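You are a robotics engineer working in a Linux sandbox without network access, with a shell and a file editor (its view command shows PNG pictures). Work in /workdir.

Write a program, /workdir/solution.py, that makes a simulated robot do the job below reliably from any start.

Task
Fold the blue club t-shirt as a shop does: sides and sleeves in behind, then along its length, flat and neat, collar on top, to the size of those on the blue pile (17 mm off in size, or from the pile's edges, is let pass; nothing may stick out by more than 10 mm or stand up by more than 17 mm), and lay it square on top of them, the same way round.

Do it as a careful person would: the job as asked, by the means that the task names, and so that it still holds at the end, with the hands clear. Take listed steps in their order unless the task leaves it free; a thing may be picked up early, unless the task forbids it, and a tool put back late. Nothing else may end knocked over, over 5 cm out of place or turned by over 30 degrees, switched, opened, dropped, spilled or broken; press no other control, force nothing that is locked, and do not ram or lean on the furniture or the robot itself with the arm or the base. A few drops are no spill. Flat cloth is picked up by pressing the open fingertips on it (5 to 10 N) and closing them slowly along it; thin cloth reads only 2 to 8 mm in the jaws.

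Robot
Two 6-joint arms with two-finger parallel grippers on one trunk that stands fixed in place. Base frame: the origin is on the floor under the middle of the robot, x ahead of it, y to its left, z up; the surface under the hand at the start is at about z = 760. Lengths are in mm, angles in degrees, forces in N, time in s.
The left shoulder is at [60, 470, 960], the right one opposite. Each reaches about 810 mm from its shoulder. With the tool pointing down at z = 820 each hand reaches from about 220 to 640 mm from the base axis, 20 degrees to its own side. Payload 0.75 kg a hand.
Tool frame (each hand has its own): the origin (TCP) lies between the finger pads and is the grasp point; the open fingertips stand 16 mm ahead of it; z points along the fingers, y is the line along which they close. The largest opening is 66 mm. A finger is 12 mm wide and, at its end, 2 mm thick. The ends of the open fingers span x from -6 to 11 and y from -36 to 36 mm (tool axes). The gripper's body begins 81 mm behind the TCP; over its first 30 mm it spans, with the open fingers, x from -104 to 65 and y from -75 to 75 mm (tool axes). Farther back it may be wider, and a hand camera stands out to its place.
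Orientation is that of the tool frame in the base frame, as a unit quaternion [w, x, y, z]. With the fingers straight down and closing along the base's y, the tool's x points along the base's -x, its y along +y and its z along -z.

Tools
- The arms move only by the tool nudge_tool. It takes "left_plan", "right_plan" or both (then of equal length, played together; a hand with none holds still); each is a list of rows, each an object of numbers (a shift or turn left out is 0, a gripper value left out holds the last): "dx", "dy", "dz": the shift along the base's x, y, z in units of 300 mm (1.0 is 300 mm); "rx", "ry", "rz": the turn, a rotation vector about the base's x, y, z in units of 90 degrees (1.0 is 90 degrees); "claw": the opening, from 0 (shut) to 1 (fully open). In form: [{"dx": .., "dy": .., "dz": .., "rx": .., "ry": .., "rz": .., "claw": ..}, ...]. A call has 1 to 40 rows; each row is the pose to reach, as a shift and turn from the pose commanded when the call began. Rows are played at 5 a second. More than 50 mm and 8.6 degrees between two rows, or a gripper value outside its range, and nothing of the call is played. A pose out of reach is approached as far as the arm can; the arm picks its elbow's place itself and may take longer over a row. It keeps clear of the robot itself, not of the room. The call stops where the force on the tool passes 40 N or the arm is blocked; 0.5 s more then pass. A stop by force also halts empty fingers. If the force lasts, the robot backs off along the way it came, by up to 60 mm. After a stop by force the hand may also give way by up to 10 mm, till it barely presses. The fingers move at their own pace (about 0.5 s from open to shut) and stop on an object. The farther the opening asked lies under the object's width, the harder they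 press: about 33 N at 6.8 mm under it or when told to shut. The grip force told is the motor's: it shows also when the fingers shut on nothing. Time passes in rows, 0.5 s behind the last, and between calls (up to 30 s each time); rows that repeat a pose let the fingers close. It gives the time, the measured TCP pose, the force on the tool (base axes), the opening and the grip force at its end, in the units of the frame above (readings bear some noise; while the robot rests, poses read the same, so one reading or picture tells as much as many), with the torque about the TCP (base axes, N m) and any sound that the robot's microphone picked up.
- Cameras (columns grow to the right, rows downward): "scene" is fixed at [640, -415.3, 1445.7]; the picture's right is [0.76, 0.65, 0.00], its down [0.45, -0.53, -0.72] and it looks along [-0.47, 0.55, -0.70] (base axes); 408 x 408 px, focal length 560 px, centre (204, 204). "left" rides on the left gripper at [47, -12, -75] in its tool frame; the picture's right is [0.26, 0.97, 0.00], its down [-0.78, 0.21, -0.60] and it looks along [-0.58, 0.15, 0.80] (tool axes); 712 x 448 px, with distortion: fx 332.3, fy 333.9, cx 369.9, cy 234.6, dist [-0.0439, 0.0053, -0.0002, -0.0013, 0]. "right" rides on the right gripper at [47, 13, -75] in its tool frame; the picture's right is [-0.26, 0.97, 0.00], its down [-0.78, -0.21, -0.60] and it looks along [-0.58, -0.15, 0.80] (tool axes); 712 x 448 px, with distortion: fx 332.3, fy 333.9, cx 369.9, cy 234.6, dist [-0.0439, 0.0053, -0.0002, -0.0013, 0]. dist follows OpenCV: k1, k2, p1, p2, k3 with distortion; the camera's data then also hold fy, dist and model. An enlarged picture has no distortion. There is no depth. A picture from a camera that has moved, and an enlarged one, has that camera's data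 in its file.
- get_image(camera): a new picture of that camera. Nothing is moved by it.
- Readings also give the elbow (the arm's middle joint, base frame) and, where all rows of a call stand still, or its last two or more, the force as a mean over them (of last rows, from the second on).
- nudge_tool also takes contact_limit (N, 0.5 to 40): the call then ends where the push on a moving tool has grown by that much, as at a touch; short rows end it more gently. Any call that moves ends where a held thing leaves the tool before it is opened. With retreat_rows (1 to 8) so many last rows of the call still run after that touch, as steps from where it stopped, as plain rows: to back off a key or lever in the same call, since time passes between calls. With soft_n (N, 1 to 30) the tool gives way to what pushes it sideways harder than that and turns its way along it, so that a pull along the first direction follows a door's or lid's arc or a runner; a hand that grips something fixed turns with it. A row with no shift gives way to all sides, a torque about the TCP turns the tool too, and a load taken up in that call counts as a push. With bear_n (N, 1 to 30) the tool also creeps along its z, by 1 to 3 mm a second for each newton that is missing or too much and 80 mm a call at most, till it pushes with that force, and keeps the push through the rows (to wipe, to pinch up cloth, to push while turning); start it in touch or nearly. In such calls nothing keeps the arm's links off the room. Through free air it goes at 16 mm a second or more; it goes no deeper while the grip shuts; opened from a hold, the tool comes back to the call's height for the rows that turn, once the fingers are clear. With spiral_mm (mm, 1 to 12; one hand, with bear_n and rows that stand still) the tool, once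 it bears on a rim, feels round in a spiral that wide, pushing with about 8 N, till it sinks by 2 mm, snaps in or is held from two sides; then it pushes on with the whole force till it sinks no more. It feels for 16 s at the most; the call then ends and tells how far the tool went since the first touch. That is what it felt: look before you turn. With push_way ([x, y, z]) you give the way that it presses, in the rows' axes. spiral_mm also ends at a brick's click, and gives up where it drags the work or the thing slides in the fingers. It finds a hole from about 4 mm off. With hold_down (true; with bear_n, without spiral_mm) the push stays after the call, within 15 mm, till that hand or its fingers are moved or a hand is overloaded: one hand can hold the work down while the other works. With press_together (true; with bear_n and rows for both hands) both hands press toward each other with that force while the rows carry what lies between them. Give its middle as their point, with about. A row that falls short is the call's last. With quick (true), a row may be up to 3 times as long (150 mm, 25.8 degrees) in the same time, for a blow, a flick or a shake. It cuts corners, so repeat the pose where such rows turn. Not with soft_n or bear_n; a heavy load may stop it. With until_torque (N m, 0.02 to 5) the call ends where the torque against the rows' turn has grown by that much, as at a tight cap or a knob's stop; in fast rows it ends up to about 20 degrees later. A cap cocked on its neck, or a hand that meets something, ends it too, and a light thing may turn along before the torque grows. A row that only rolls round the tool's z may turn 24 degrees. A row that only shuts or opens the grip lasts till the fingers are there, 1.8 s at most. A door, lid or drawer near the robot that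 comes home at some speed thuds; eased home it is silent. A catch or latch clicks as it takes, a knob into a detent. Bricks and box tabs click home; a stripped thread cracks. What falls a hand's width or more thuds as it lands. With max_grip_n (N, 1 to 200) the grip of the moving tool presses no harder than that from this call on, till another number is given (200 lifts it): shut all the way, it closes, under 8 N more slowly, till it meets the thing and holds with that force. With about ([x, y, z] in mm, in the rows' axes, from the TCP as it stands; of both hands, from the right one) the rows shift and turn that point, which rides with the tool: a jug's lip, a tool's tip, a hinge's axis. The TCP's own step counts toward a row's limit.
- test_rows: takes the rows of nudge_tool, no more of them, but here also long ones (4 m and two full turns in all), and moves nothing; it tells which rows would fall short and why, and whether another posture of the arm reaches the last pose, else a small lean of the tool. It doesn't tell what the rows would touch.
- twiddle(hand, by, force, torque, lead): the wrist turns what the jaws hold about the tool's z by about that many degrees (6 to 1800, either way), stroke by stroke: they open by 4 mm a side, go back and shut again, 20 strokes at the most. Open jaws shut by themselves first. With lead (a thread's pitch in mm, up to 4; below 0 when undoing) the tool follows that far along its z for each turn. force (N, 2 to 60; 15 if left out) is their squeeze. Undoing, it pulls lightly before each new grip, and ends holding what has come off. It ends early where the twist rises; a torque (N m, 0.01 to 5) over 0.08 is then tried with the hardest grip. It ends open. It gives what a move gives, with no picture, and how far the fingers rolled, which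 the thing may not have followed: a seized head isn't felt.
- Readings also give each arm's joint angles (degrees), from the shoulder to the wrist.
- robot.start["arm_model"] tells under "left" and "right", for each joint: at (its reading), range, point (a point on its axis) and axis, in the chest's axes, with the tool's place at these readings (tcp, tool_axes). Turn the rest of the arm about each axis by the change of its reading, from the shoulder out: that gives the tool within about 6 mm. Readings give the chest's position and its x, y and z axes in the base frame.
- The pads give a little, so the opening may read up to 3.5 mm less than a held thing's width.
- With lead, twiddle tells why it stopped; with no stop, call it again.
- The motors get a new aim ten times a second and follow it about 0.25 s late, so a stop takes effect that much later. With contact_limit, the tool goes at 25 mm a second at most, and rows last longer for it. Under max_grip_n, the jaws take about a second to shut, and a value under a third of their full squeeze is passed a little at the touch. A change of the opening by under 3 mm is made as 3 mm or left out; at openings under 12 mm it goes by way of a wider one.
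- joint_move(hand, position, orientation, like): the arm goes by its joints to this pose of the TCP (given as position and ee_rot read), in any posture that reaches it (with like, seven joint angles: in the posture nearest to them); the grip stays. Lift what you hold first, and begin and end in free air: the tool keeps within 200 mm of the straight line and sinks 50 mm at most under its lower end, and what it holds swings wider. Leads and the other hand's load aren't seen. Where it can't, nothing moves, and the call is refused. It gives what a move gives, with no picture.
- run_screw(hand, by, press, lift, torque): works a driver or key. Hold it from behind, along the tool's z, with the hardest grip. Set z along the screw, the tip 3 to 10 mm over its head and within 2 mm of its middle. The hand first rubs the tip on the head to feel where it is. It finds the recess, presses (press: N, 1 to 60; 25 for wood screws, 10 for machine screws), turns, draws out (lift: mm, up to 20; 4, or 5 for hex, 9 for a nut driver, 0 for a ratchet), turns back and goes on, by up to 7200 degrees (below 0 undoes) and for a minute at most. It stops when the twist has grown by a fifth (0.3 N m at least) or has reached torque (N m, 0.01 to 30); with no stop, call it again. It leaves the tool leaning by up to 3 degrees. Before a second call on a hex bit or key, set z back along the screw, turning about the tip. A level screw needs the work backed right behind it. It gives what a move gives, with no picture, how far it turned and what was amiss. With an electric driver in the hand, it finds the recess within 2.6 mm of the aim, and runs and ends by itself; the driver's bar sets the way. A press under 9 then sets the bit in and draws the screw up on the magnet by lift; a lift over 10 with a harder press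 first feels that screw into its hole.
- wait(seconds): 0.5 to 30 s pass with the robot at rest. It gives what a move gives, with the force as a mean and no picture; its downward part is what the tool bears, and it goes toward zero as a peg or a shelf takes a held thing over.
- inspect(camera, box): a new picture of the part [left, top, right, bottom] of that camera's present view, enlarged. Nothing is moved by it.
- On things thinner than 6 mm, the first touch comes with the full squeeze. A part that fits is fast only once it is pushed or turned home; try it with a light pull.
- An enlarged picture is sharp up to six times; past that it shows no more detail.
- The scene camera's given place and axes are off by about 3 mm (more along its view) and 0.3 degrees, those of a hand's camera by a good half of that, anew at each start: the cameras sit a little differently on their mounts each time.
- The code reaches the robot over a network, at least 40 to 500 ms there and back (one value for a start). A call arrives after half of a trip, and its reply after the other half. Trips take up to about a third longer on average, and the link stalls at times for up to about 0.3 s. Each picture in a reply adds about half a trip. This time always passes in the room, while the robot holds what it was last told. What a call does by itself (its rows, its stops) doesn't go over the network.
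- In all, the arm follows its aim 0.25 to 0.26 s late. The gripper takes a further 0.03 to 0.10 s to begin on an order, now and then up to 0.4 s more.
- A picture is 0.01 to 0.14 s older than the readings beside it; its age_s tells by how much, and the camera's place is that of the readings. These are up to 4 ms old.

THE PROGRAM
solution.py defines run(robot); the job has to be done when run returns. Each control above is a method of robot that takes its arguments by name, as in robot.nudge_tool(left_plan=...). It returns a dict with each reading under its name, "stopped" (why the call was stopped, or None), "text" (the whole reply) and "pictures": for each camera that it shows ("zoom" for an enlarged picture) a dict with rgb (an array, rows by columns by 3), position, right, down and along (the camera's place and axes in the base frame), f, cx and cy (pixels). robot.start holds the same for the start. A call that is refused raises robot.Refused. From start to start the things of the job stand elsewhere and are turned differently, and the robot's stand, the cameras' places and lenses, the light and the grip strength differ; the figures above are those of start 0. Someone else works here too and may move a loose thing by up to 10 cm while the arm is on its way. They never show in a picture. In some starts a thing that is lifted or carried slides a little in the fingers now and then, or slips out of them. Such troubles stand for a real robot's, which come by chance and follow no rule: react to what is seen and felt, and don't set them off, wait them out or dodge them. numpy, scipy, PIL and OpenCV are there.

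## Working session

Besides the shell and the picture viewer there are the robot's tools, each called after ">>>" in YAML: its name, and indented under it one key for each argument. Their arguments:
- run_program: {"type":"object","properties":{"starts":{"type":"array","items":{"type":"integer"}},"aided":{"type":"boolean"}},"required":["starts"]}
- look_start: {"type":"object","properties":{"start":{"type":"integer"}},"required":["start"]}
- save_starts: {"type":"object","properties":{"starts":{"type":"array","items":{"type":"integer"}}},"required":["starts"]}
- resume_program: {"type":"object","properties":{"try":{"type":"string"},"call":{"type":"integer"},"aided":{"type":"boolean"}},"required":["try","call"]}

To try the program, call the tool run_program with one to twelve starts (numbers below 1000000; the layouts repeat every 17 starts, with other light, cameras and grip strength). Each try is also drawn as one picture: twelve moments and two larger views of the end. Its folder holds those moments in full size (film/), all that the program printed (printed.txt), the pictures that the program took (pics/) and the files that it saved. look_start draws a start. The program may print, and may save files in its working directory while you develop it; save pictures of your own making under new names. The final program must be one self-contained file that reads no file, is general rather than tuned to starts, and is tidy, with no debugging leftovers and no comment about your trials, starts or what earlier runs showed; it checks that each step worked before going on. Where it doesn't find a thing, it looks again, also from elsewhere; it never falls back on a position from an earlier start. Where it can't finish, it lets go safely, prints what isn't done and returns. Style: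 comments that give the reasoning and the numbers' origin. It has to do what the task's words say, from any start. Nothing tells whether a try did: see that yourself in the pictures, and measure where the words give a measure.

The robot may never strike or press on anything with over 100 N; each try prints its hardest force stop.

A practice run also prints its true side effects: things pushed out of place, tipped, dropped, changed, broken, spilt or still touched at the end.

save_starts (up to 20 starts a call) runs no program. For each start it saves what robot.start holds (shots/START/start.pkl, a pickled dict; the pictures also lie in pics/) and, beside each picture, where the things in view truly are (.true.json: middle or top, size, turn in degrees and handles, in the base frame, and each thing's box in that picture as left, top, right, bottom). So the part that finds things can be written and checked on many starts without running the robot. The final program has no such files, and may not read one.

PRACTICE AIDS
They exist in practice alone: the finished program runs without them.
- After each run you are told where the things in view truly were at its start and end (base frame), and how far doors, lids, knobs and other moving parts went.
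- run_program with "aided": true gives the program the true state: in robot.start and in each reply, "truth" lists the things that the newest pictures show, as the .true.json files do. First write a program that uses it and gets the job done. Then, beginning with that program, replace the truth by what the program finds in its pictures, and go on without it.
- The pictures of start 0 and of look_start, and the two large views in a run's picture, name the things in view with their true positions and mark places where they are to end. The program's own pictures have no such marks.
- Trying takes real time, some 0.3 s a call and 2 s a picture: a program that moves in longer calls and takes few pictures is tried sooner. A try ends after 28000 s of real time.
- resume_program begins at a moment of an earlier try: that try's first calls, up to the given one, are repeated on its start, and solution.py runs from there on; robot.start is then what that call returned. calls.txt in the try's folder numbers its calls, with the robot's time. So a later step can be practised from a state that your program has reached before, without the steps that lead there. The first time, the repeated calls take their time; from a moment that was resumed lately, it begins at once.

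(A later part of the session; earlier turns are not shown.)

```bash
cd /workdir; cat src/d_sight.py
```

```text
# ---------------------------------------------------------------- what lies on the table

BLUE = 0.15   # the shirts' blueness is over 0.3 even in shade; that of the cover and the print is under 0.05

# Shapes are in mm: (toward the collar, to the left of that). The pile's were measured on its top shirt.
PILE_TOP = 42.0
PILE_LENGTH, PILE_WIDTH = 222.0, 180.0
SIDES = (0, 90, 180, 270)   # the ways to the collar, the left, the fold and the right


def mirrored(half):
    """A whole outline from its left half."""
    half = np.array(half, float)
    return np.vstack([half, half[::-1] * (1, -1)])


PILE_OUTLINE = mirrored([(-110, 70), (-102, 83), (-75, 87), (80, 90), (90, 84), (99, 61), (108, 50), (98, 20)])
PILE_PRINT = mirrored([(-80, 12), (-55, 12), (2, 36)])


def cells_in(polygon):
    mask = np.zeros(GRID_SHAPE, np.uint8)
    cv2.fillPoly(mask, [np.int32(np.round(to_cells(polygon) * 8))], 1, shift=3)
    return mask > 0


def sample(image, xy):
    """Values of a top view at table points."""
    cells = to_cells(xy)
    return ndimage.map_coordinates(image.astype(np.float32), [cells[..., 1], cells[..., 0]], order=1, mode="nearest")


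def depth_in(mask):
    """Distance from the mask's rim in mm, positive inside."""
    inside, outside = (np.minimum(cv2.distanceTransform(m.astype(np.uint8), cv2.DIST_L2, 5), 999) for m in (mask, ~mask))
    return np.where(mask, inside - 0.5, 0.5 - outside) * CELL


def largest_part(mask):
    count, labels, stats, _ = cv2.connectedComponentsWithStats(mask.astype(np.uint8))
    return labels == 1 + np.argmax(stats[1:, cv2.CC_STAT_AREA]) if count > 1 else mask


def along_rim(polygon, spacing=6.0):
    """Evenly spaced points on a polygon."""
    pieces = zip(polygon, np.roll(polygon, -1, 0))
    return np.vstack([np.linspace(a, b, max(1, int(norm(b - a) / spacing)), endpoint=False) for a, b in pieces])


class Frame:
    """A place on the table with a heading in degrees."""

    def __init__(self, origin, angle):
        self.origin, self.angle = np.array(origin, float), float(angle)
        self.axes = np.array([heading(angle), across(heading(angle))])

    def __call__(self, points):
        return self.origin + np.asarray(points, float) @ self.axes

    def local(self, xy):
        return (np.asarray(xy, float)[..., :2] - self.origin) @ self.axes.T


def search_shape(evidence, polygons, rim):
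    """The frame in which a shape (an outline, then its holes) covers most of the evidence (-1 to 1) and
    least of it lies just outside the points of its `rim`; with the share that agrees."""
    coarse = 4
    small = cv2.resize(evidence.astype(np.float32), None, fx=1 / coarse, fy=1 / coarse, interpolation=cv2.INTER_AREA)
    size, middle = CELL * coarse, (polygons[0].min(0) + polygons[0].max(0)) / 2
    half = int(np.linalg.norm(polygons[0] - middle, axis=1).max() / size) + 6
    best = (-np.inf, None)
    for angle in range(0, 360, 4):
        turned = Frame((half, half), angle)
        body, band = np.zeros((2, 2 * half + 1, 2 * half + 1), np.uint8)
        cv2.fillPoly(body, [np.int32(np.round(turned((p - middle) / size)[:, ::-1] * 8)) for p in polygons], 1, shift=3)
        band[tuple(np.int32(np.round(turned((rim - middle) / size))).T)] = 1
        weights = np.float32(np.where(grow(band, 3), 2.0 * body - 1, 0.3 * body))
        scores = cv2.filter2D(small, -1, weights / np.abs(weights).sum(), borderType=cv2.BORDER_CONSTANT)
        _, score, _, cell = cv2.minMaxLoc(scores)
        if score > best[0]:
            place = Frame(from_cells((np.array(cell) + 0.5) * coarse - 0.5), angle)
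            best = (score, Frame(place(-middle), angle))
    return best


def snap(frame, points, mask, seen, scale=3.0):
    """Move a frame till its points lie on the mask's rim; points far from the rim count little."""
    depth, known = depth_in(mask), shrink(seen, 3)

    def moved(x):
        return Frame(frame.origin + x[:2] * 10, frame.angle + x[2] * 3)

    points = points[sample(known, frame(points)) > 0.5]
    if len(points) < 10:
        return frame
    return moved(least_squares(lambda x: sample(depth, moved(x)(points)), np.zeros(3), loss="cauchy",
                               f_scale=scale, diff_step=None, x_scale=1.0, jac="3-point").x)


def follow(frame, outline, views, height, shifts, turns=(0,)):
    """The frame moved by one of these shifts and turns to where the views show the outline, and the misfit in mm."""
    blue, seen = blue_in(views, height)
    depth, known = depth_in(ndimage.binary_fill_holes(shrink(grow(blue, 3), 3))), shrink(seen, 3)
    found = []
    for turn in turns:
        points = Frame((0, 0), frame.angle + turn)(outline) + frame(shifts)[:, None]
        off = np.where(sample(known, points) > 0.5, np.minimum(np.abs(sample(depth, points)), 8), 4).mean(1)
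        off += 0.005 * np.linalg.norm(shifts, axis=1)
        found.append((off.min(), Frame(frame(shifts[np.argmin(off)]), frame.angle + turn)))
    return min(found, key=lambda fit: fit[0])[::-1]


def table_edge(views):
    """The x at which the red cover begins; the table's edge runs along y."""
    colours, seen = top_view(views)
    colours = colours.astype(np.float32) + 5
    red = (colours[..., 0] > 2 * colours[..., 1]) & (colours[..., 0] > 1.6 * colours[..., 2])
    middle = np.abs(GRID_XY[0, :, 1] - 150) < 350
    share = red[:, middle].sum(1) / np.maximum(seen[:, middle].sum(1), 50)
    covered = np.flatnonzero(ndimage.minimum_filter1d(share, 15, origin=-7) > 0.04)
    if not len(covered):
        raise Trouble("the table's edge is not in view")
    return float(GRID_XY[covered[0], 0, 0])


def blue_in(views, height):
    """Where the views show blue at this height, and where they show anything."""
    colours, seen = top_view(views, height)
    return (blueness(cv2.GaussianBlur(colours, (0, 0), 0.8)) > BLUE) & seen, seen


def find_pile(views):
    """The frame of the pile's top shirt, by its outline and its print; None if it is not in view."""
    blue, seen = blue_in(views, PILE_TOP - 5)
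    score, frame = search_shape(2.0 * blue - seen, [PILE_OUTLINE, PILE_PRINT], np.vstack([along_rim(PILE_OUTLINE), along_rim(PILE_PRINT)]))
    print('DBG pile score', round(score, 2))  #D
    if score < 0.6:   # the pile scores 0.62 to 0.85, other blue shapes less
        return None
    solid = ndimage.binary_fill_holes(shrink(grow(blue, 5), 5))
    return snap(frame, along_rim(PILE_OUTLINE), solid, seen)


def find_loaded_pile(views, last):
    """The frame of the pile with the shirt on it, near its last one; None if it is not there."""
    outline = along_rim(mirrored([(-112, 80), (-104, 92), (85, 94), (106, 60)]), 8)
    frame, misfit = follow(last, outline, views, PILE_TOP + 8, np.mgrid[-114:115:3, -114:115:3].reshape(2, -1).T, range(-21, 22, 3))
    print('DBG loaded misfit', round(misfit, 1))  #D
    return frame if misfit < 5.2 else None


class Sight:
    """The loose shirt from above: its outline, and its print."""

    def __init__(self, views, pile, height=6.0):
        self.views, self.height = views, height
        votes = np.zeros(GRID_SHAPE, np.float32)
        self.seen = np.zeros(GRID_SHAPE, bool)
        for view in views:
            colours, seen, coarse = view.from_above(height)
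            if pile is not None:
                seen &= ~self.behind(pile, view, height)
            tint = blueness(cv2.GaussianBlur(colours, (0, 0), 0.8))
            # A raised fold hides the cover from one side only, so red that is seen outweighs blue.
            # Grey may be cover, but also print, deep shade or an arm.
            light = colours.max(2)
            blue = tint > BLUE * np.clip(light / 70, 0.35, 1)   # in deep shade all colours fade
            vote = np.where(blue, 1.0, np.where(tint < -0.25, -4.0, -0.9 * (light > 60)))
            votes += seen * vote / np.maximum(coarse, 0.7) ** 3
            self.seen |= seen
        self.blue = grow(shrink(votes > 0, 1), 1)
        # The print is white: gaps of its size within the blue are cloth too.
        self.cloth = ndimage.binary_fill_holes(largest_part(shrink(grow(self.blue, 4), 4)))
        self.area = self.cloth.sum() * CELL ** 2
        self.points = GRID_XY[self.cloth].astype(float)
        self.depth = depth_in(self.cloth)

    @staticmethod
    def behind(pile, view, height):
        """The cells that the pile hides from a camera; its lower shirt may stand out by 15 mm."""
        corners = pile(mirrored([(-PILE_LENGTH / 2 - 12, PILE_WIDTH / 2 + 15), (PILE_LENGTH / 2 + 15, PILE_WIDTH / 2 + 15)]))
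        above = view.place[2] - TABLE_Z
        shadow = view.place[:2] + (corners - view.place[:2]) * (above - height) / (above - PILE_TOP)
        return cells_in(cv2.convexHull(np.float32(np.vstack([corners, shadow])))[:, 0])

    def inner(self, depth):
        if self.depth.max() < 15:
            raise Trouble("the shirt is not in view")
        return self.points[sample(self.depth, self.points) > depth]

    def tip(self, way, inset=15.0):
        """The spot just inside the cloth's farthest end in this direction, and the way that end points."""
        inner = self.inner(4)
        end = inner[np.argmax(inner @ way)]
        near = self.points[np.linalg.norm(self.points - end, axis=1) < 40]
        out = unit(end - near.mean(0))
        return end - out * (inset - 5), out

    def corner(self, near, out, radius):
        """The cloth's corner that points toward `out`, within `radius` of `near`; None if there is none."""
        inner = self.inner(3)
        inner = inner[np.linalg.norm(inner - near, axis=1) < radius + 8]
        corner = inner[np.argmax(inner @ out)] + out * 4 if len(inner) else None
        return corner if len(inner) and norm(corner - near) < radius else None

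    def ends(self):
        """The two tips that lie farthest apart, the left one first."""
        hull = cv2.convexHull(np.float32(self.inner(0)))[:, 0].astype(float)
        gaps = hull[:, None] - hull
        way = unit(gaps[np.unravel_index(np.argmax(np.linalg.norm(gaps, axis=2)), gaps.shape[:2])])
        way = way * np.sign(way[1] or 1)
        return self.tip(way), self.tip(-way)

    def reach(self, point, way, most=70.0):
        """How far the cloth goes on from a point in this direction; negative if it ends before the point."""
        steps = np.arange(-most, most, 0.5)
        inside = sample(self.depth, point + np.outer(steps, way)) > 0
        return float(steps[np.flatnonzero(inside)[-1]]) if inside.any() else -most

    def agrees(self, view, pile, spot):
        """Whether a closer picture still shows the cloth round this spot where it was."""
        close = Sight([view], pile)
        zone = close.seen & self.seen & (np.linalg.norm(GRID_XY - spot[:2].astype(np.float32), axis=2) < 90)
        wrong = zone & ((close.blue & (self.depth < -14)) | (~close.blue & shrink(self.blue, 8)))
        return wrong.sum() < 0.12 * zone.sum() + 30


# The shirt as it lies flat, from the middle of its hem; measured on pictures of it.
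SHIRT = mirrored([(0, 157), (242, 159), (236, 200), (315, 248), (372, 165), (408, 72), (424, 53), (412, 35)])
SHIRT_PRINT = mirrored([(200, 55), (228, 55), (322, 45)])
SHIRT_LENGTH, SHIRT_SIDE = 424.0, 157.0
SLEEVE_TIP = SHIRT[3]


def cut(polygon, point, away):
    """What is left of a polygon when all beyond `point`, in the direction `away`, is taken off."""
    beyond = (polygon - point) @ np.asarray(away, float)
    kept = []
    for a, b, over_a, over_b in zip(polygon, np.roll(polygon, -1, 0), beyond, np.roll(beyond, -1)):
        if over_a <= 0:
            kept.append(a)
        if over_a * over_b < 0:
            kept.append(a + (b - a) * over_a / (over_a - over_b))
    return np.array(kept)


def between(left, right):
    """The shirt between two lines along it."""
    return cut(cut(SHIRT, (0, left), (0, 1)), (0, right), (0, -1))


class Lie:
    """Where a flat part of the shirt lies. Only its true edges are fitted, unless it is `whole`."""

    def __init__(self, sight, part, whole=False):
        rim = along_rim(part)
        rim = rim[[whole or cv2.pointPolygonTest(np.float32(SHIRT), tuple(point), True) < 1.5 for point in rim]]
        _, frame = search_shape(2.0 * sight.cloth - sight.seen, [part], rim)
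        self.frame = frame = snap(frame, rim, sight.cloth, sight.seen)
        self.misfit = float(np.minimum(np.abs(sample(sight.depth, frame(rim))), 15).mean())
        # Only the front bears a print.
        self.front = (cells_in(frame(SHIRT_PRINT)) & sight.cloth & ~sight.blue).sum() * CELL ** 2 > 200


def flat_side(sight):
    """The lie of a sleeve with its shoulder and the collar, and its side (1 or -1); None if none lies flat."""
    part = np.vstack([SHIRT[1:11], [(380, -60), (330, 10), (260, 110)]])
    lie, side = min(((Lie(sight, part * (1, side)), side) for side in (1, -1)), key=lambda known: known[0].misfit)
    print('DBG side', round(lie.misfit, 1), side, lie.front, round(lie.frame.angle))  #D
    return (lie, side) if lie.misfit < 3.8 else None   # mm; true fits are off by 1 to 3.5, false ones by 4 and more


class Stacked:
    """The shirt on the pile, in the pile's frame: what is left of the room above the pile when each view has
    cut away all that isn't blue in it. The first view is from straight above."""

    STEP = 2.0
    HEIGHTS = np.arange(PILE_TOP + 10, PILE_TOP + 71, STEP)

    def __init__(self, views, pile):
        grid = np.dstack(np.mgrid[-180:181:self.STEP, -160:161:self.STEP])
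        points = np.float32([np.dstack([pile(grid), np.full(grid.shape[:2], TABLE_Z + height)]) for height in self.HEIGHTS])
        solid = np.ones(points.shape[:3], bool)
        for view in views:
            colours = cv2.GaussianBlur(view.rgb, (0, 0), 0.7)
            pixels = np.ascontiguousarray(view.project(points).reshape(-1, grid.shape[1], 2), np.float32)
            # Of all that is blue in the picture, the shirt is what most of the room just above the pile shows.
            labels, count = ndimage.label(grow(shrink(blueness(colours) > BLUE * np.clip(colours.max(2) / 70, 0.35, 1), 1), 1))
            shown = cv2.remap(np.float32(labels), pixels[:len(grid)], None, cv2.INTER_NEAREST)[np.abs(grid).max(2) < PILE_WIDTH / 2]
            body = labels == 1 + np.argmax(np.bincount(np.int32(shown), minlength=count + 2)[1:])
            free = np.uint8(view.clear & ~ndimage.binary_fill_holes(shrink(grow(body, 5), 5)))
            if view is not views[0] and body.any():   # from the side, the print may lie on the skyline
                cv2.fillConvexPoly(free, cv2.convexHull(cv2.findNonZero(np.uint8(body))), 0)
            solid &= cv2.remap(free, pixels, None, cv2.INTER_NEAREST).reshape(solid.shape) == 0
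        foot = largest_part(grow(shrink(solid[0], 2), 2))
        core = grow(shrink(foot, 9), 9)   # without what is narrower than 36 mm
        if core.sum() * self.STEP ** 2 < 0.6 * PILE_LENGTH * PILE_WIDTH:
            raise Trouble("the shirt does not cover the pile")
        self.points = grid[foot]
        # How far it reaches toward the collar, the left, the fold and the right; and how much of that is a mere tag.
        self.reach = np.array([(self.points @ heading(way)).max() for way in SIDES])
        self.tags = self.reach - [(grid[core] @ heading(way)).max() for way in SIDES]
        self.height = float(np.sort(solid.cumprod(0).sum(0)[foot])[-20] - 1) * self.STEP + 10
        colours, _ = top_view(views[:1], PILE_TOP + 30)
        red, green, blue = (sample(colours[..., i], pile(self.points)) + 8 for i in range(3))
        inner = shrink(foot, 8)[foot]
        cork = inner & (red > 1.6 * blue) & (green > 0.6 * red)
        self.cork = np.median(self.points[cork], 0) if cork.sum() * self.STEP ** 2 > 150 else None
        feathers = self.points[inner & (red > 0.7 * blue) & ~cork]
        if self.cork is not None:
            feathers = feathers[(np.linalg.norm(feathers - self.cork, axis=1) < 100) & (feathers[:, 0] > self.cork[0])]
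        # The way that the printed shuttlecock points is the way to the collar.
        self.askew = bearing(feathers.mean(0) - self.cork) if self.cork is not None and len(feathers) * self.STEP ** 2 > 1200 else None

    def farthest(self, way):
        """Where along this side the shirt reaches out most."""
        out = self.points @ heading(way)
        return float((self.points[out > out.max() - 5] @ across(heading(way))).mean())
```

```bash
cd /workdir; cat src/e_cloth.py
```

```text
# ---------------------------------------------------------------- handling cloth

# Hand poses (x, y, height, facing, lean) whose pictures together show the whole work place,
# and those that show the pile's side of the table.
OVER_SHIRT = {"left": (325, 195, 420, -60, 0), "right": (350, -445, 435, 105, -12)}
OVER_PILE = {"left": (290, 400, 420, -15, -4), "right": (374, -300, 400, 10, -8)}
LEAST_AREA = 18000.0   # mm2; even folded, the shirt covers more than twice that


def outlook(places, ahead=0.0):
    return {hand: Pose(at((x + ahead, y), height), tool_axes(facing, lean), JAWS)
            for hand, (x, y, height, facing, lean) in places.items()}


def both(opening):
    return dict.fromkeys(HANDS, opening)


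class Bench:
    """The table with the pile on it, and the plain moves of work with cloth."""

    def __init__(self, robot):
        self.rig = Rig(robot)
        self.edge = self.pile = self.sight = None
        self.loaded = False   # whether the shirt has been let go on the pile

    def look_round(self):
        """Map the table, and find its edge, the pile and the shirt."""
        rig, pictures = self.rig, self.rig.robot.start["pictures"]
        views = [View(pictures["scene"], "scene")] + [rig.view(hand, pictures[hand]) for hand in HANDS]
        for places in (OVER_PILE, OVER_SHIRT):
            rig.go(outlook(places))
            views += [rig.look(hand) for hand in HANDS]
        rig.map = TableMap(views)
        for hand, view in zip(HANDS, views[-2:]):
            rig.arms[hand].note(view)
        self.edge = table_edge(views)
        self.set_pile(find_pile(views[-4:]))
        if self.pile is None:
            self.see_pile()
        self.survey()

    def set_pile(self, frame):
        self.pile = frame
        for arm in self.rig.arms.values():
            arm.pile = frame

    def look(self, hands):
        """Pictures from these hands; what they show of the cover for the first time extends the map."""
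        views = [self.rig.look(hand) for hand in hands]
        for view in views:
            if view.located:
                self.rig.map.add(view, only_new=True)
        return views

    def see_pile(self):
        """Find the pile afresh from above: where it was last seen, or before the left arm; then to either side."""
        last, left = self.pile, self.rig.arms["left"]
        middle = np.array([self.edge + 230, 300.0]) if last is None else last.origin
        for aside in (0, 110, -110):
            views = []
            for turn in (40, -40):
                self.rig.go({"left": left.gaze(at(middle + (0, aside), PILE_TOP), turn, -15, 420)})
                views += self.look(["left"])
            dump_views('pile%d' % _LOG['calls'], views, pile=last and (last.origin, last.angle))  #D
            frame = find_loaded_pile(views, last) if self.loaded else find_pile(views)
            print('DBG pile', frame and pose_of(frame), pile_truth())  #D
            if frame is not None and (last is None or abs(wrap(frame.angle - last.angle)) < 45):
                return self.set_pile(frame)
        raise Trouble("the pile is not in view")

    def survey(self, height=6.0):
        """Look from above at the shirt, whose widest part is so high; if little of it shows, from elsewhere too."""
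        views = []
        for poses in (outlook(OVER_SHIRT, 0.9 * max(0.0, self.edge - 240)), outlook(OVER_PILE)):
            self.rig.go(poses)
            views += self.look(HANDS)
            self.sight = Sight(views, self.pile, height)
            if self.sight.area > LEAST_AREA:
                break

    def stances(self, grips, spin=0.0, most=MOST_TURN, height=0.0):
        """Poses for pinches (for each hand a spot, and the way that the ridge is to run) after which the
        wrists can still turn by `spin`; None if they are out of reach, or if an open finger would meet the pile."""
        for spot, _ in grips.values():
            if spot is None or height < PILE_TOP and np.all(np.abs(self.pile.local(spot)) < np.array([PILE_LENGTH, PILE_WIDTH]) / 2 + 30):
                return None
        turns = (-MOST_TURN - min(spin, 0), most - max(spin, 0))
        return self.rig.stances({hand: (at(spot, height), ridge, turns) for hand, (spot, ridge) in grips.items()})

    def take(self, choose, openings, least=0.3, height=1.5):
        """Pinch the cloth at the poses that `choose` picks from the sight, so that the jaws read over `least`.

        A miss is followed by a fresh look, and by a lower and wider pinch of which less is asked.
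        """
        for miss in range(3):
            poses = choose()
            if poses is None:
                raise Trouble("the cloth is out of reach")
            if self.pinch(poses, {hand: min(opening + 4 * miss, JAWS) for hand, opening in openings.items()}, height - 2 * miss):
                if all(max(least - 1.5 * miss, 0.3) < self.rig.arms[hand].opening < 22 for hand in poses):
                    return
                self.let_go(openings)
            self.survey(self.sight.height)
        raise Trouble("the fingers got no hold of the cloth")

    def pinch(self, poses, openings, height):
        """Shut the fingers on the table at these poses, unless a look from close by shows the shirt moved."""
        rig = self.rig
        rig.go({**outlook(OVER_PILE), **{hand: pose.shifted(UP * 75, JAWS) for hand, pose in poses.items()}})
        if not all([self.sight.agrees(rig.look(hand), self.pile, pose.tip) for hand, pose in poses.items()]):
            print('DBG moved')  #D
            return False
        rig.go({hand: pose.shifted(UP * (height + 26), openings[hand]) for hand, pose in poses.items()})
        for above in (20.0, 0.0):
            rig.settle({hand: pose.tip + UP * (height + above) for hand, pose in poses.items()}, tries=1)
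        rig.grip(dict.fromkeys(poses, 0.0))
        print('DBG pinch', {h: (rig.pose(h).tip - p.tip, rig.arms[h].opening, round(p.facing()), round(np.degrees(np.arccos(min(1, -p.axes[2, 2]))))) for h, p in poses.items()})  #D
        return True

    def check_hold(self, hands):
        for hand in hands:
            if self.rig.arms[hand].opening < 0.2:   # empty jaws read 0, two layers of cloth about 2
                raise Trouble("the cloth has slipped from the %s hand" % hand)

    def let_go(self, openings):
        self.rig.grip(openings)
        self.rig.go({hand: self.rig.pose(hand).shifted(UP * 90) for hand in openings})

    def park(self):
        """Take the hands up and clear of the work."""
        try:
            self.rig.go(outlook(OVER_PILE))
        except Trouble:
            for hand, pose in outlook(OVER_PILE).items():
                self.rig.swing(hand, pose)

    def put_down(self):
        """After a mishap: let go. If the shirt hangs, one hand first lowers it onto the free part of the table."""
        rig = self.rig
        hanging = [hand for hand in HANDS if 0.2 <= rig.arms[hand].opening < 22 and rig.pose(hand).tip[2] > TABLE_Z + 100]
        carrier = hanging[-1] if hanging else None
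        with suppress(Trouble):
            self.let_go({hand: 40.0 for hand in HANDS if hand != carrier})
            if carrier:
                rig.go({**outlook(OVER_PILE), carrier: rig.pose(carrier)})
                spot = (self.edge + 150, -100.0 if carrier == "left" else -220.0)
                rig.go(*({carrier: rig.arms[carrier].upright(at(spot, height))} for height in (380, 35)))
        if carrier:
            with suppress(Trouble):
                self.let_go({carrier: 40.0})

    def lay_line(self, leftward=False):
        """Hang the shirt from the right hand and lay it in a line across the table: its farthest corner comes to lie free."""
        rig, ends = self.rig, np.array([(self.edge + 150, 15.0), (self.edge + 170, -505.0)])
        start, end = ends[::-1] if leftward else ends
        lifted = rig.pose("right").shifted(UP * 100)
        rig.go({"right": lifted}, {"right": Pose(at(start, 540), tool_axes(5))}, stay=3)
        self.check_hold(["right"])
        rig.go(*({"right": Pose(tip, tool_axes(5))} for tip in (at(start, 510), at(end + unit(start - end) * 60, 30), at(end, 18))))
        self.let_go({"right": 30.0})
        self.survey()


class Hold:
    """The shirt in both hands. Moves are given in a frame that goes with the shirt, and the wrists turn with it.

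    A place is (frame, d, n, height); each of the last three is one number, or one for each hand.
    """

    def __init__(self, bench, frame):
        self.bench, self.rig, self.angle = bench, bench.rig, frame.angle
        poses = [self.rig.pose(hand) for hand in HANDS]
        self.d, self.n = frame.local([pose.tip for pose in poses]).T
        # With level fingertips; the right hand leans only as its reach demands.
        self.axes = tool_axes(poses[0].facing(), poses[0].lean()), tool_axes(poses[1].facing())
        straights = [bearing(pose.tip - self.rig.arms[hand].shoulder) for hand, pose in zip(HANDS, poses)]
        self.facings = [straight + wrap(pose.facing() - straight) for straight, pose in zip(straights, poses)]

    def grips(self, frame, *place):
        """For each hand: the hand's name, its arm, where its fingertips are, and its turn."""
        for hand, facing, d, n, height in zip(HANDS, self.facings, *(np.broadcast_to(value, 2) for value in place)):
            arm, tip = self.rig.arms[hand], at(frame((d, n)), height)
            turn = facing + wrap(frame.angle - self.angle) - bearing(tip - arm.shoulder)
            yield hand, arm, tip, np.clip(turn, -MOST_TURN, MOST_TURN)

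    def poses(self, *place):
        return {hand: arm.upright(tip, None, turn) for hand, arm, tip, turn in self.grips(*place)}

    def cupped(self, frame, d, n, height, share=0.0, tilt=0.0):
        """Poses in which the hands lean as they did at the pinch, and by `tilt` backward; by `share` of it
        they cup what hangs from them."""
        slack, yaw, roll = np.array([20, 15, 25]) * share
        poses = {}
        grips = self.grips(frame, d, n + (slack / 2, -slack / 2), height)
        for (hand, arm, tip, _), facing, axes, side in zip(grips, self.facings, self.axes, (1, -1)):
            turned = wrap(frame.angle - self.angle) + side * yaw
            pose = Pose(tip, tipped(tipped(rot(UP * np.radians(turned)) @ axes, frame.angle + 90 * side, roll), frame.angle + 180, tilt))
            # The right wrist comes near its end over the pile; there it lags behind the shirt's turn.
            lag = max(0.0, bearing(tip - arm.shoulder) - MOST_TURN - 6 - (facing + turned + wrap(pose.facing() - facing - turned)))
            poses[hand] = Pose(tip, pose.axes @ rot(UP * -np.radians(lag)))
        return poses

    def move(self, *places, **options):
        self.rig.go(*(self.poses(*place) for place in places), linked=True, **options)
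        self.bench.check_hold(HANDS)

    def lower(self, *places, step=18.0):
        """The same, slowly, and ending just at the last place with the fingertips level if they can be."""
        last = self.rig.stances({hand: (tip, bearing(tip - arm.shoulder) + turn, np.clip((turn - 30, turn + 30), -MOST_TURN, MOST_TURN))
                                 for hand, arm, tip, turn in self.grips(*places[-1])}) or self.poses(*places[-1])
        self.rig.go(*(self.poses(*place) for place in places[:-1]), last, linked=True, step=step)
        self.rig.settle({hand: pose.tip for hand, pose in last.items()}, 2.5, 1)
        print('DBG lowered', {h: (self.rig.pose(h).tip - p.tip, self.rig.arms[h].opening, round(p.facing()), round(np.degrees(np.arccos(min(1, -p.axes[2, 2]))))) for h, p in last.items()})  #D
        self.bench.check_hold(HANDS)
```

```bash
cd /workdir; cat src/f_fold.py
```

```text
# ---------------------------------------------------------------- spreading and folding

HALF_WIDTH = 92.0
PACKET_LENGTH = 222.0
HEM_PINCH, SHOULDER = np.array([12.0, 149.0]), np.array([361.0, 158.0])
DOWN_SLEEVE = unit(SLEEVE_TIP - SHIRT[4])
SHOULDER_BITE = 60.0
HEM_GAP = 21.0
FAR_ARC = ((0.92, (28, 42)), ((0.55, 0.5), (52, 92)), (0, (62, 108)), (-0.55, (42, 72)), (-1, (10, 19)))
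LAST_ROUND = 2400.0
GIVE_UP = 3200.0


class Folder(Bench):
    """Spreads the shirt and folds it on the table."""

    shape = "heap"   # what the shirt was last: a "heap", "spread" or "folded"

    def left_bound(self):
        """The y up to which the shirt and the left hand may go without touching the pile."""
        return min(self.pile(PILE_OUTLINE)[:, 1].min() - 55, 60.0)

    def right_stance(self, tips):
        return first(self.stances({"right": (spot, bearing(out))}) for spot, out in tips)

    def line_out(self, pick, leftward=False):
        """Lay the shirt in a line, from the first tip that `pick` names and the right hand reaches."""
        self.take(lambda: self.right_stance(pick()), {"right": 42.0})
        self.lay_line(leftward)
        snapshot(self, 'line', state=False)  #D

    def line_ends(self):
        return self.stances({hand: (spot, bearing(out)) for hand, (spot, out) in zip(HANDS, self.sight.ends())})

    def diagonal(self):
        """A shirt that was laid by both sleeves has its hem flat and far: the poses that take the hem's
        left corner, or the side as near to it as the arm reaches, and the right sleeve. Else None."""
        lie = Lie(self.sight, cut(SHIRT, (200, 0), (1, 0)))
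        print('DBG T', round(lie.misfit, 1), round(lie.frame.angle))  #D
        if lie.misfit > 4.5 or abs(wrap(lie.frame.angle - 180)) > 30:
            return None
        tip, out = self.sight.tip(heading(-110))
        spots = (lie.frame((d, -HEM_PINCH[1] + 4)) for d in np.arange(HEM_PINCH[0], 150, 8))
        return first(self.stances({"left": (spot, -40), "right": (tip, bearing(out))}, 40) for spot in spots)

    def open_out(self, choose):
        """Take the shirt by two far tips and lay it toward the robot: a sleeve comes to lie flat on the far side."""
        self.take(choose, both(36.0))
        left, right = (self.rig.pose(hand).tip[:2] for hand in HANDS)
        lying, laid = Frame(left, bearing(right - left)), Frame((max(self.edge + 20, 270.0), self.left_bound()), -90)
        hold = Hold(self, lying)
        d = hold.d
        hold.move((lying, d, 0, 70), (laid, d, 365, 370), stay=3)
        hold.move((laid, d, 365, 345), (laid, d, 30, 32), (laid, d, 0, 20), step=30)
        self.let_go(both(30.0))
        self.shape = "spread"
        self.survey()
        snapshot(self, 'open')  #D

    def hem_spots(self, frame, radius, inset=0.0):
        """Where to pinch the hem's far corner, then spots farther in for an arm that falls short;
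        none if the corner isn't within `radius` of its place."""
        corner = np.array([0, SHIRT_SIDE])
        found = self.sight.corner(frame(corner), unit((-1, 1)) @ frame.axes, radius)
        return [] if found is None else [found + (HEM_PINCH - corner + (inset, -by)) @ frame.axes for by in (0, 10, 20, 30)]

    def far_side(self):
        """The lie of a far side that is flat, with its hem on the left, and the poses that take it; else None."""
        lie, side = flat_side(self.sight) or (None, 0)
        if lie is None:   # the sleeve may be rumpled, and yet the body lie flat and square
            lie = Lie(self.sight, between(200, -60))
            print('DBG second', round(lie.misfit, 1), lie.front, round(lie.frame.angle))  #D
            side = int(lie.misfit < 6.2 and abs(wrap(lie.frame.angle + 90)) < 25)
        if side == 1 and abs(wrap(lie.frame.angle + 90)) < 75:
            frame = lie.frame
            shoulder = frame(SHOULDER + DOWN_SLEEVE * SHOULDER_BITE / 2), frame.angle + bearing(DOWN_SLEEVE) - 90
            poses = first(self.stances({"left": (spot, frame.angle), "right": shoulder}, wrap(-90 - frame.angle))
                          for spot in self.hem_spots(frame, 120))
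            return poses and (lie, poses)
        return None

    def turn_over(self):
        """Hang the shirt by the hem's corner and the shoulder of its far side and lay it toward the robot.

        If it comes to lie on its face, that side is folded over at once, and True is returned.
        """
        lies = []

        def choose():
            lie, poses = self.far_side() or (None, None)
            lies.append(lie)
            return poses

        openings = {"left": 34.0, "right": SHOULDER_BITE}
        self.take(choose, openings)
        lying, fold = lies[-1].frame, lies[-1].front
        # Once it is folded, the left hand has to reach the hem's far corner, and both hands need room side by side.
        place = (max(self.edge + 106, 400.0), np.interp(self.edge, (295, 340), (0, 14))) if fold else (max(self.edge + 140, 400.0), 40.0)
        laid = Frame((place[0], min(place[1], self.left_bound())), -90)
        hold = Hold(self, lying)
        d = HEM_PINCH[0] + np.array([0, min(SHOULDER[0] - HEM_PINCH[0] + 3, np.ptp(hold.d) + 40)])
        print('DBG side hold', hold.d, hold.n, d, 'lying', round(lying.angle), fold)  #D
        middle = Frame((lying((0, SHIRT_SIDE)) + laid((0, 215))) / 2, -90 + wrap(lying.angle + 90) / 2)
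        drop = np.array([0, 24])
        hold.move((lying, hold.d, hold.n - drop, 60), (middle, d, 0, 250 + drop), (laid, d, (215, 270), 405 + drop), stay=3)
        lay = (laid, d, (215, 270), 385 + drop), (laid, d, 185, 288 + drop), (laid, d, -70, 65 + drop)
        if fold:
            hold.move(*lay, (laid, d, (-122, -140), (40, 55)), step=25)
            hold.lower(*((laid, d - (0, 10 * share), n, height) for share, n, height in
                         ((0.3, (-90, -88), (42, 62)), (0.7, (-60, -35), (32, 50)), (1, (-42, 0), (20, 34)), (1, (-36, -4), (10, 13)))))
            dbg_hang(self, 'over', at(laid((200, 0)), 30), 240)  #D
        else:
            hold.move(*lay, (laid, d, -135 - drop, 20), step=25)
        self.let_go(openings)
        self.survey()
        snapshot(self, 'turn')  #D
        return fold

    def near_fold(self, frame):
        """How far from the shirt's middle the near fold lies, at the hem and at the sleeve's tip, and how crooked it is."""
        ds = np.arange(20.0, 380, 10)
        widths = np.array([self.sight.reach(frame((d, -HALF_WIDTH)), -frame.axes[1], 45) + HALF_WIDTH for d in ds])
        line = np.polyfit(ds, widths, 1)
        return np.polyval(line, (HEM_PINCH[0], SLEEVE_TIP[0])), np.abs(widths - np.polyval(line, ds)).max()

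    def half_folded(self):
        """The lie of the shirt on its face with a neat near fold; None if it lies otherwise."""
        lie = Lie(self.sight, between(200, -70))
        widths, crooked = self.near_fold(lie.frame)
        print('DBG half', round(lie.misfit, 1), lie.front, lie.frame.origin, round(lie.frame.angle), widths, round(crooked))  #D
        neat = lie.misfit < 5.0 and np.all(np.abs(widths - (91, 88)) < (16, 20)) and crooked < 12
        return lie if neat and not lie.front else None

    def loose_tips(self):
        """The tip that stands off from the line last held, as hanging from that one unrolls the rest; then others."""
        sight = self.sight
        (left, _), (right, _) = sight.ends()
        way = across(unit(left - right))
        off = (sight.points - left) @ way
        return [sight.tip(way * np.sign(off.max() + off.min()))] + self.right_tips()

    def right_tips(self):
        return [self.sight.tip(heading(way), 18) for way in (-90, -135, 180)]

    def sleeve_tips(self):
        """The tip of a sleeve that lies flat, or that stands out at the side of the spread shirt; else none."""
        lie, side = flat_side(self.sight) or (None, 0)
        if lie:
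            return [(lie.frame((SLEEVE_TIP - (3, 14)) * (1, side)), np.array([0, side]) @ lie.frame.axes)]
        # The spread shirt is a triangle with 45 degree flanks, and the corners that were held at its near end.
        x, y = self.sight.points.T
        flanks = [(heading(45 * side), np.array([np.percentile(x, 2), side * (side * y).max()])) for side in (1, -1)]
        out, way = max((((self.sight.tip(way)[0] - corner) @ way, way) for way, corner in flanks), key=lambda flank: flank[0])
        print('DBG flank', round(out), way)  #D
        return [self.sight.tip(way)] if self.shape == "spread" and out > 36 else []

    def take_off(self):
        """Lay the shirt from the pile on the table again, by what hangs down onto the table or else by its middle."""
        spots = iter(self.pile([(40, -40), (-30, -40), (0, 20)]))

        def choose():
            spot = next(spots)
            return self.stances({"right": (spot, bearing(spot - self.rig.arms["right"].shoulder[:2]))}, height=PILE_TOP)

        if self.sight.area > LEAST_AREA / 2 and self.right_stance(self.right_tips()):
            self.line_out(self.right_tips)
        else:
            self.take(choose, {"right": 42.0}, height=4.0)
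            self.lay_line()
        self.loaded, self.shape = False, "folded"
        snapshot(self, 'off', state=False)  #D
        self.see_pile()
        self.survey()

    def open_up(self):
        """From any heap: lay it in a line, in another from that line's free end, and then flat by both ends."""
        if self.loaded or self.sight.area < LEAST_AREA:
            self.take_off()
        if self.sleeve_tips():
            self.line_out(lambda: self.sleeve_tips() + self.right_tips())
        elif self.shape == "spread":
            self.line_out(self.loose_tips, leftward=True)
        else:
            self.line_out(self.right_tips)
            self.line_out(lambda: self.sight.ends(), leftward=self.shape == "folded")
        self.open_out(self.line_ends)

    def fold_near(self):
        """Work the shirt on, by what lies flat of it, till it lies face down with its near side folded in."""
        for _ in range(7):
            if self.rig.clock > GIVE_UP:
                break
            if self.far_side():
                if self.turn_over() and self.half_folded():
                    return
            elif self.diagonal():
                self.open_out(self.diagonal)
            else:
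                self.open_up()
        raise Trouble("the shirt has not come to lie flat")

    def fold_far(self):
        """Roll the far side over, low, by the hem's corner and the sleeve's tip, till the strip is as wide as the pile."""
        frames = []

        def choose():
            lie = self.half_folded()
            if lie is None:
                raise Trouble("the near fold has come undone")
            frame = lie.frame
            frames.append(frame)
            tip = self.sight.corner(frame(SLEEVE_TIP), unit((0.2, 1)) @ frame.axes, 55)
            sleeve = None if tip is None else tip + (-5, -8) @ frame.axes, frame.angle
            return first(self.stances({"left": (spot, frame.angle), "right": sleeve}) for spot in self.hem_spots(frame, 32, 5))

        self.take(choose, both(32.0))
        self.shape = "folded"
        frame = frames[-1]
        hold = Hold(self, frame)
        d, fold = hold.d + (-1, 4), np.clip((169, 177) - self.near_fold(frame)[0], (66, 70), (73, 105)) + (14, 19)
        print('DBG far', 'hold', hold.d, hold.n, 'fold', fold)  #D
        flap = hold.n - fold
        hold.lower(*((frame, d, fold + flap * np.array(share), height * np.array([min(flap[0] / 62, 1), 1])) for share, height in FAR_ARC))
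        self.rig.grip({"left": 30.0, "right": 20.0})
        self.rig.go(*({hand: self.rig.pose(hand).shifted(np.r_[-frame.axes[1] * on, up]) for hand, (on, up) in zip(HANDS, ways)}
                      for ways in (((3, 14), (14, 4)), ((6, 40), (36, 6)), ((8, 95), (44, 90)))), step=14, fine=True)
        self.survey(8.0)
        snapshot(self, 'strip')  #D

    def sides(self, frame, ds):
        """The n of the folded shirt's two sides at each d: the right one, then the left one."""
        return np.array([[side * (self.sight.reach(frame((d, side * 85)), frame.axes[1] * side, 50) + 85) for side in (-1, 1)] for d in ds])

    def end(self, frame, d, way, ns):
        """The d of the folded shirt's end near `d` at each n; `way` is 1 toward the collar, else -1."""
        return np.array([d + way * self.sight.reach(frame((d, n)), frame.axes[0] * way, 55) for n in ns])

    def centred(self, frame, ds):
        """The frame moved onto the line midway between the sides."""
        slope, offset = np.polyfit(ds, self.sides(frame, ds).mean(1), 1)
        return Frame(frame((0, offset)), frame.angle + np.degrees(slope))

    def strip(self):
        """The frame of the shirt with both sides folded in, from the middle of its hem; its collar is on the right."""
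        frame = Lie(self.sight, between(86, -86), whole=True).frame
        frame = frame if abs(wrap(frame.angle + 90)) < 90 else Frame(frame((SHIRT_LENGTH - 10, 0)), frame.angle + 180)
        ds = np.arange(20, 381, 20)
        frame = self.centred(frame, ds)
        sides, ns = self.sides(frame, ds), np.arange(-60, 61, 10)
        print('DBG strip', frame.origin, round(frame.angle), 'widths', np.ptp(sides, axis=1)[::3], 'hem', self.end(frame, 0, -1, ns)[::3], 'collar', self.end(frame, 410, 1, np.arange(-75, 76, 15)))  #D
        if np.abs(sides).max() > 103 or np.abs(sides[ds > 200]).min() < 70 or np.ptp(sides[0]) < 135:
            raise Trouble("the sides are not folded in straight")
        return frame

    def fold_hem(self):
        """Lift the hem, draw the strip toward the middle of the table by it, and lay the hem on the shoulders."""
        frames = []

        def choose():
            frame = self.strip()
            frames.append(frame)
            ns = self.sides(frame, (15, 25, 35)).mean(0) + (16, -16)
            return self.stances({hand: (frame((d + 12, n)), frame.angle + 90) for hand, d, n in zip(HANDS, self.end(frame, 0, -1, ns), ns)})

        self.take(choose, both(34.0), 1.2)
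        lying, ns, ds = frames[-1], np.arange(-75.0, 76, 5), np.arange(320.0, 385, 4)
        ends = self.end(lying, 410, 1, ns)
        shoulders, top = np.vstack([np.c_[ends, ns]] + [np.c_[ds, side] for side in self.sides(lying, ds).T]), ends.mean()
        hold = Hold(self, lying)
        # The pinch that lies farther in has less cloth below it; both must pull alike, or the strip swerves.
        n, ahead = hold.n + (-2, 2), hold.d - hold.d.mean()
        # The packet is to lie as far to the right as the left hand can bring the hem.
        reach = lying([(top - HEM_GAP - by, n[0]) for by in range(300)]) - self.rig.arms["left"].shoulder[:2]
        drawn = np.argmax((np.linalg.norm(reach, axis=1) < 718) & (reach[:, 1] > -675))
        laid = Frame(lying((-drawn, 0)), lying.angle)
        print('DBG hem', 'hold', hold.d, hold.n, 'laid', laid.origin, laid.angle, 'top', top)  #D
        hold.move((lying, hold.d, n, 45), (lying, ahead - 25, n, 120), (laid, 92 + 0.7 * ahead, n, 190 - 0.7 * ahead), step=22, stay=1)
        hold.move(*((laid, d, n, height - 0.7 * ahead) for d, height in ((125, 178), (200, 150), (280, 110))), step=22)
        views = self.look(HANDS)
        dump_views('hemmid', views, laid=(laid.origin, laid.angle), edge=self.edge, shoulders=shoulders)  #D
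        laid, _ = follow(laid, shoulders, views, 5.0, np.mgrid[-45:46:1.5, -45:46:3].reshape(2, -1).T)
        land = top - HEM_GAP - ahead / 2
        hold.lower((laid, land - 25, n - 4, 60), (laid, land, n - 4, 22), step=22)
        self.let_go(both(34.0))
        self.survey(8.0)
        snapshot(self, 'packet')  #D

    def packet(self, slack=0.0):
        """The frame of the folded shirt, from the middle of its fold toward the collar, and its length."""
        box = mirrored([(0, 90), (PACKET_LENGTH - 10, 90)])
        frame = Lie(self.sight, box, whole=True).frame
        frame = Frame(frame(box.mean(0)), -90 + wrap(2 * (frame.angle + 90)) / 2)
        ds, ns = np.arange(-80, 71, 10), np.arange(-60, 61, 10)
        frame = self.centred(frame, ds)
        fold, collar, sides = self.end(frame, -110, -1, ns), self.end(frame, 110, 1, ns), self.sides(frame, ds)
        print('DBG packet', frame.origin, round(frame.angle), 'width', np.ptp(sides, axis=1)[::3], 'fold', fold[::3], 'collar', collar)  #D
        length = collar.max() - fold.mean()
        if abs(length - 217) > 16 + slack or np.abs(sides).max() > 105 + slack:
            raise Trouble("the folded shirt is not of the pile's size")
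        return Frame(frame((fold.mean(), 0)), frame.angle), length
```

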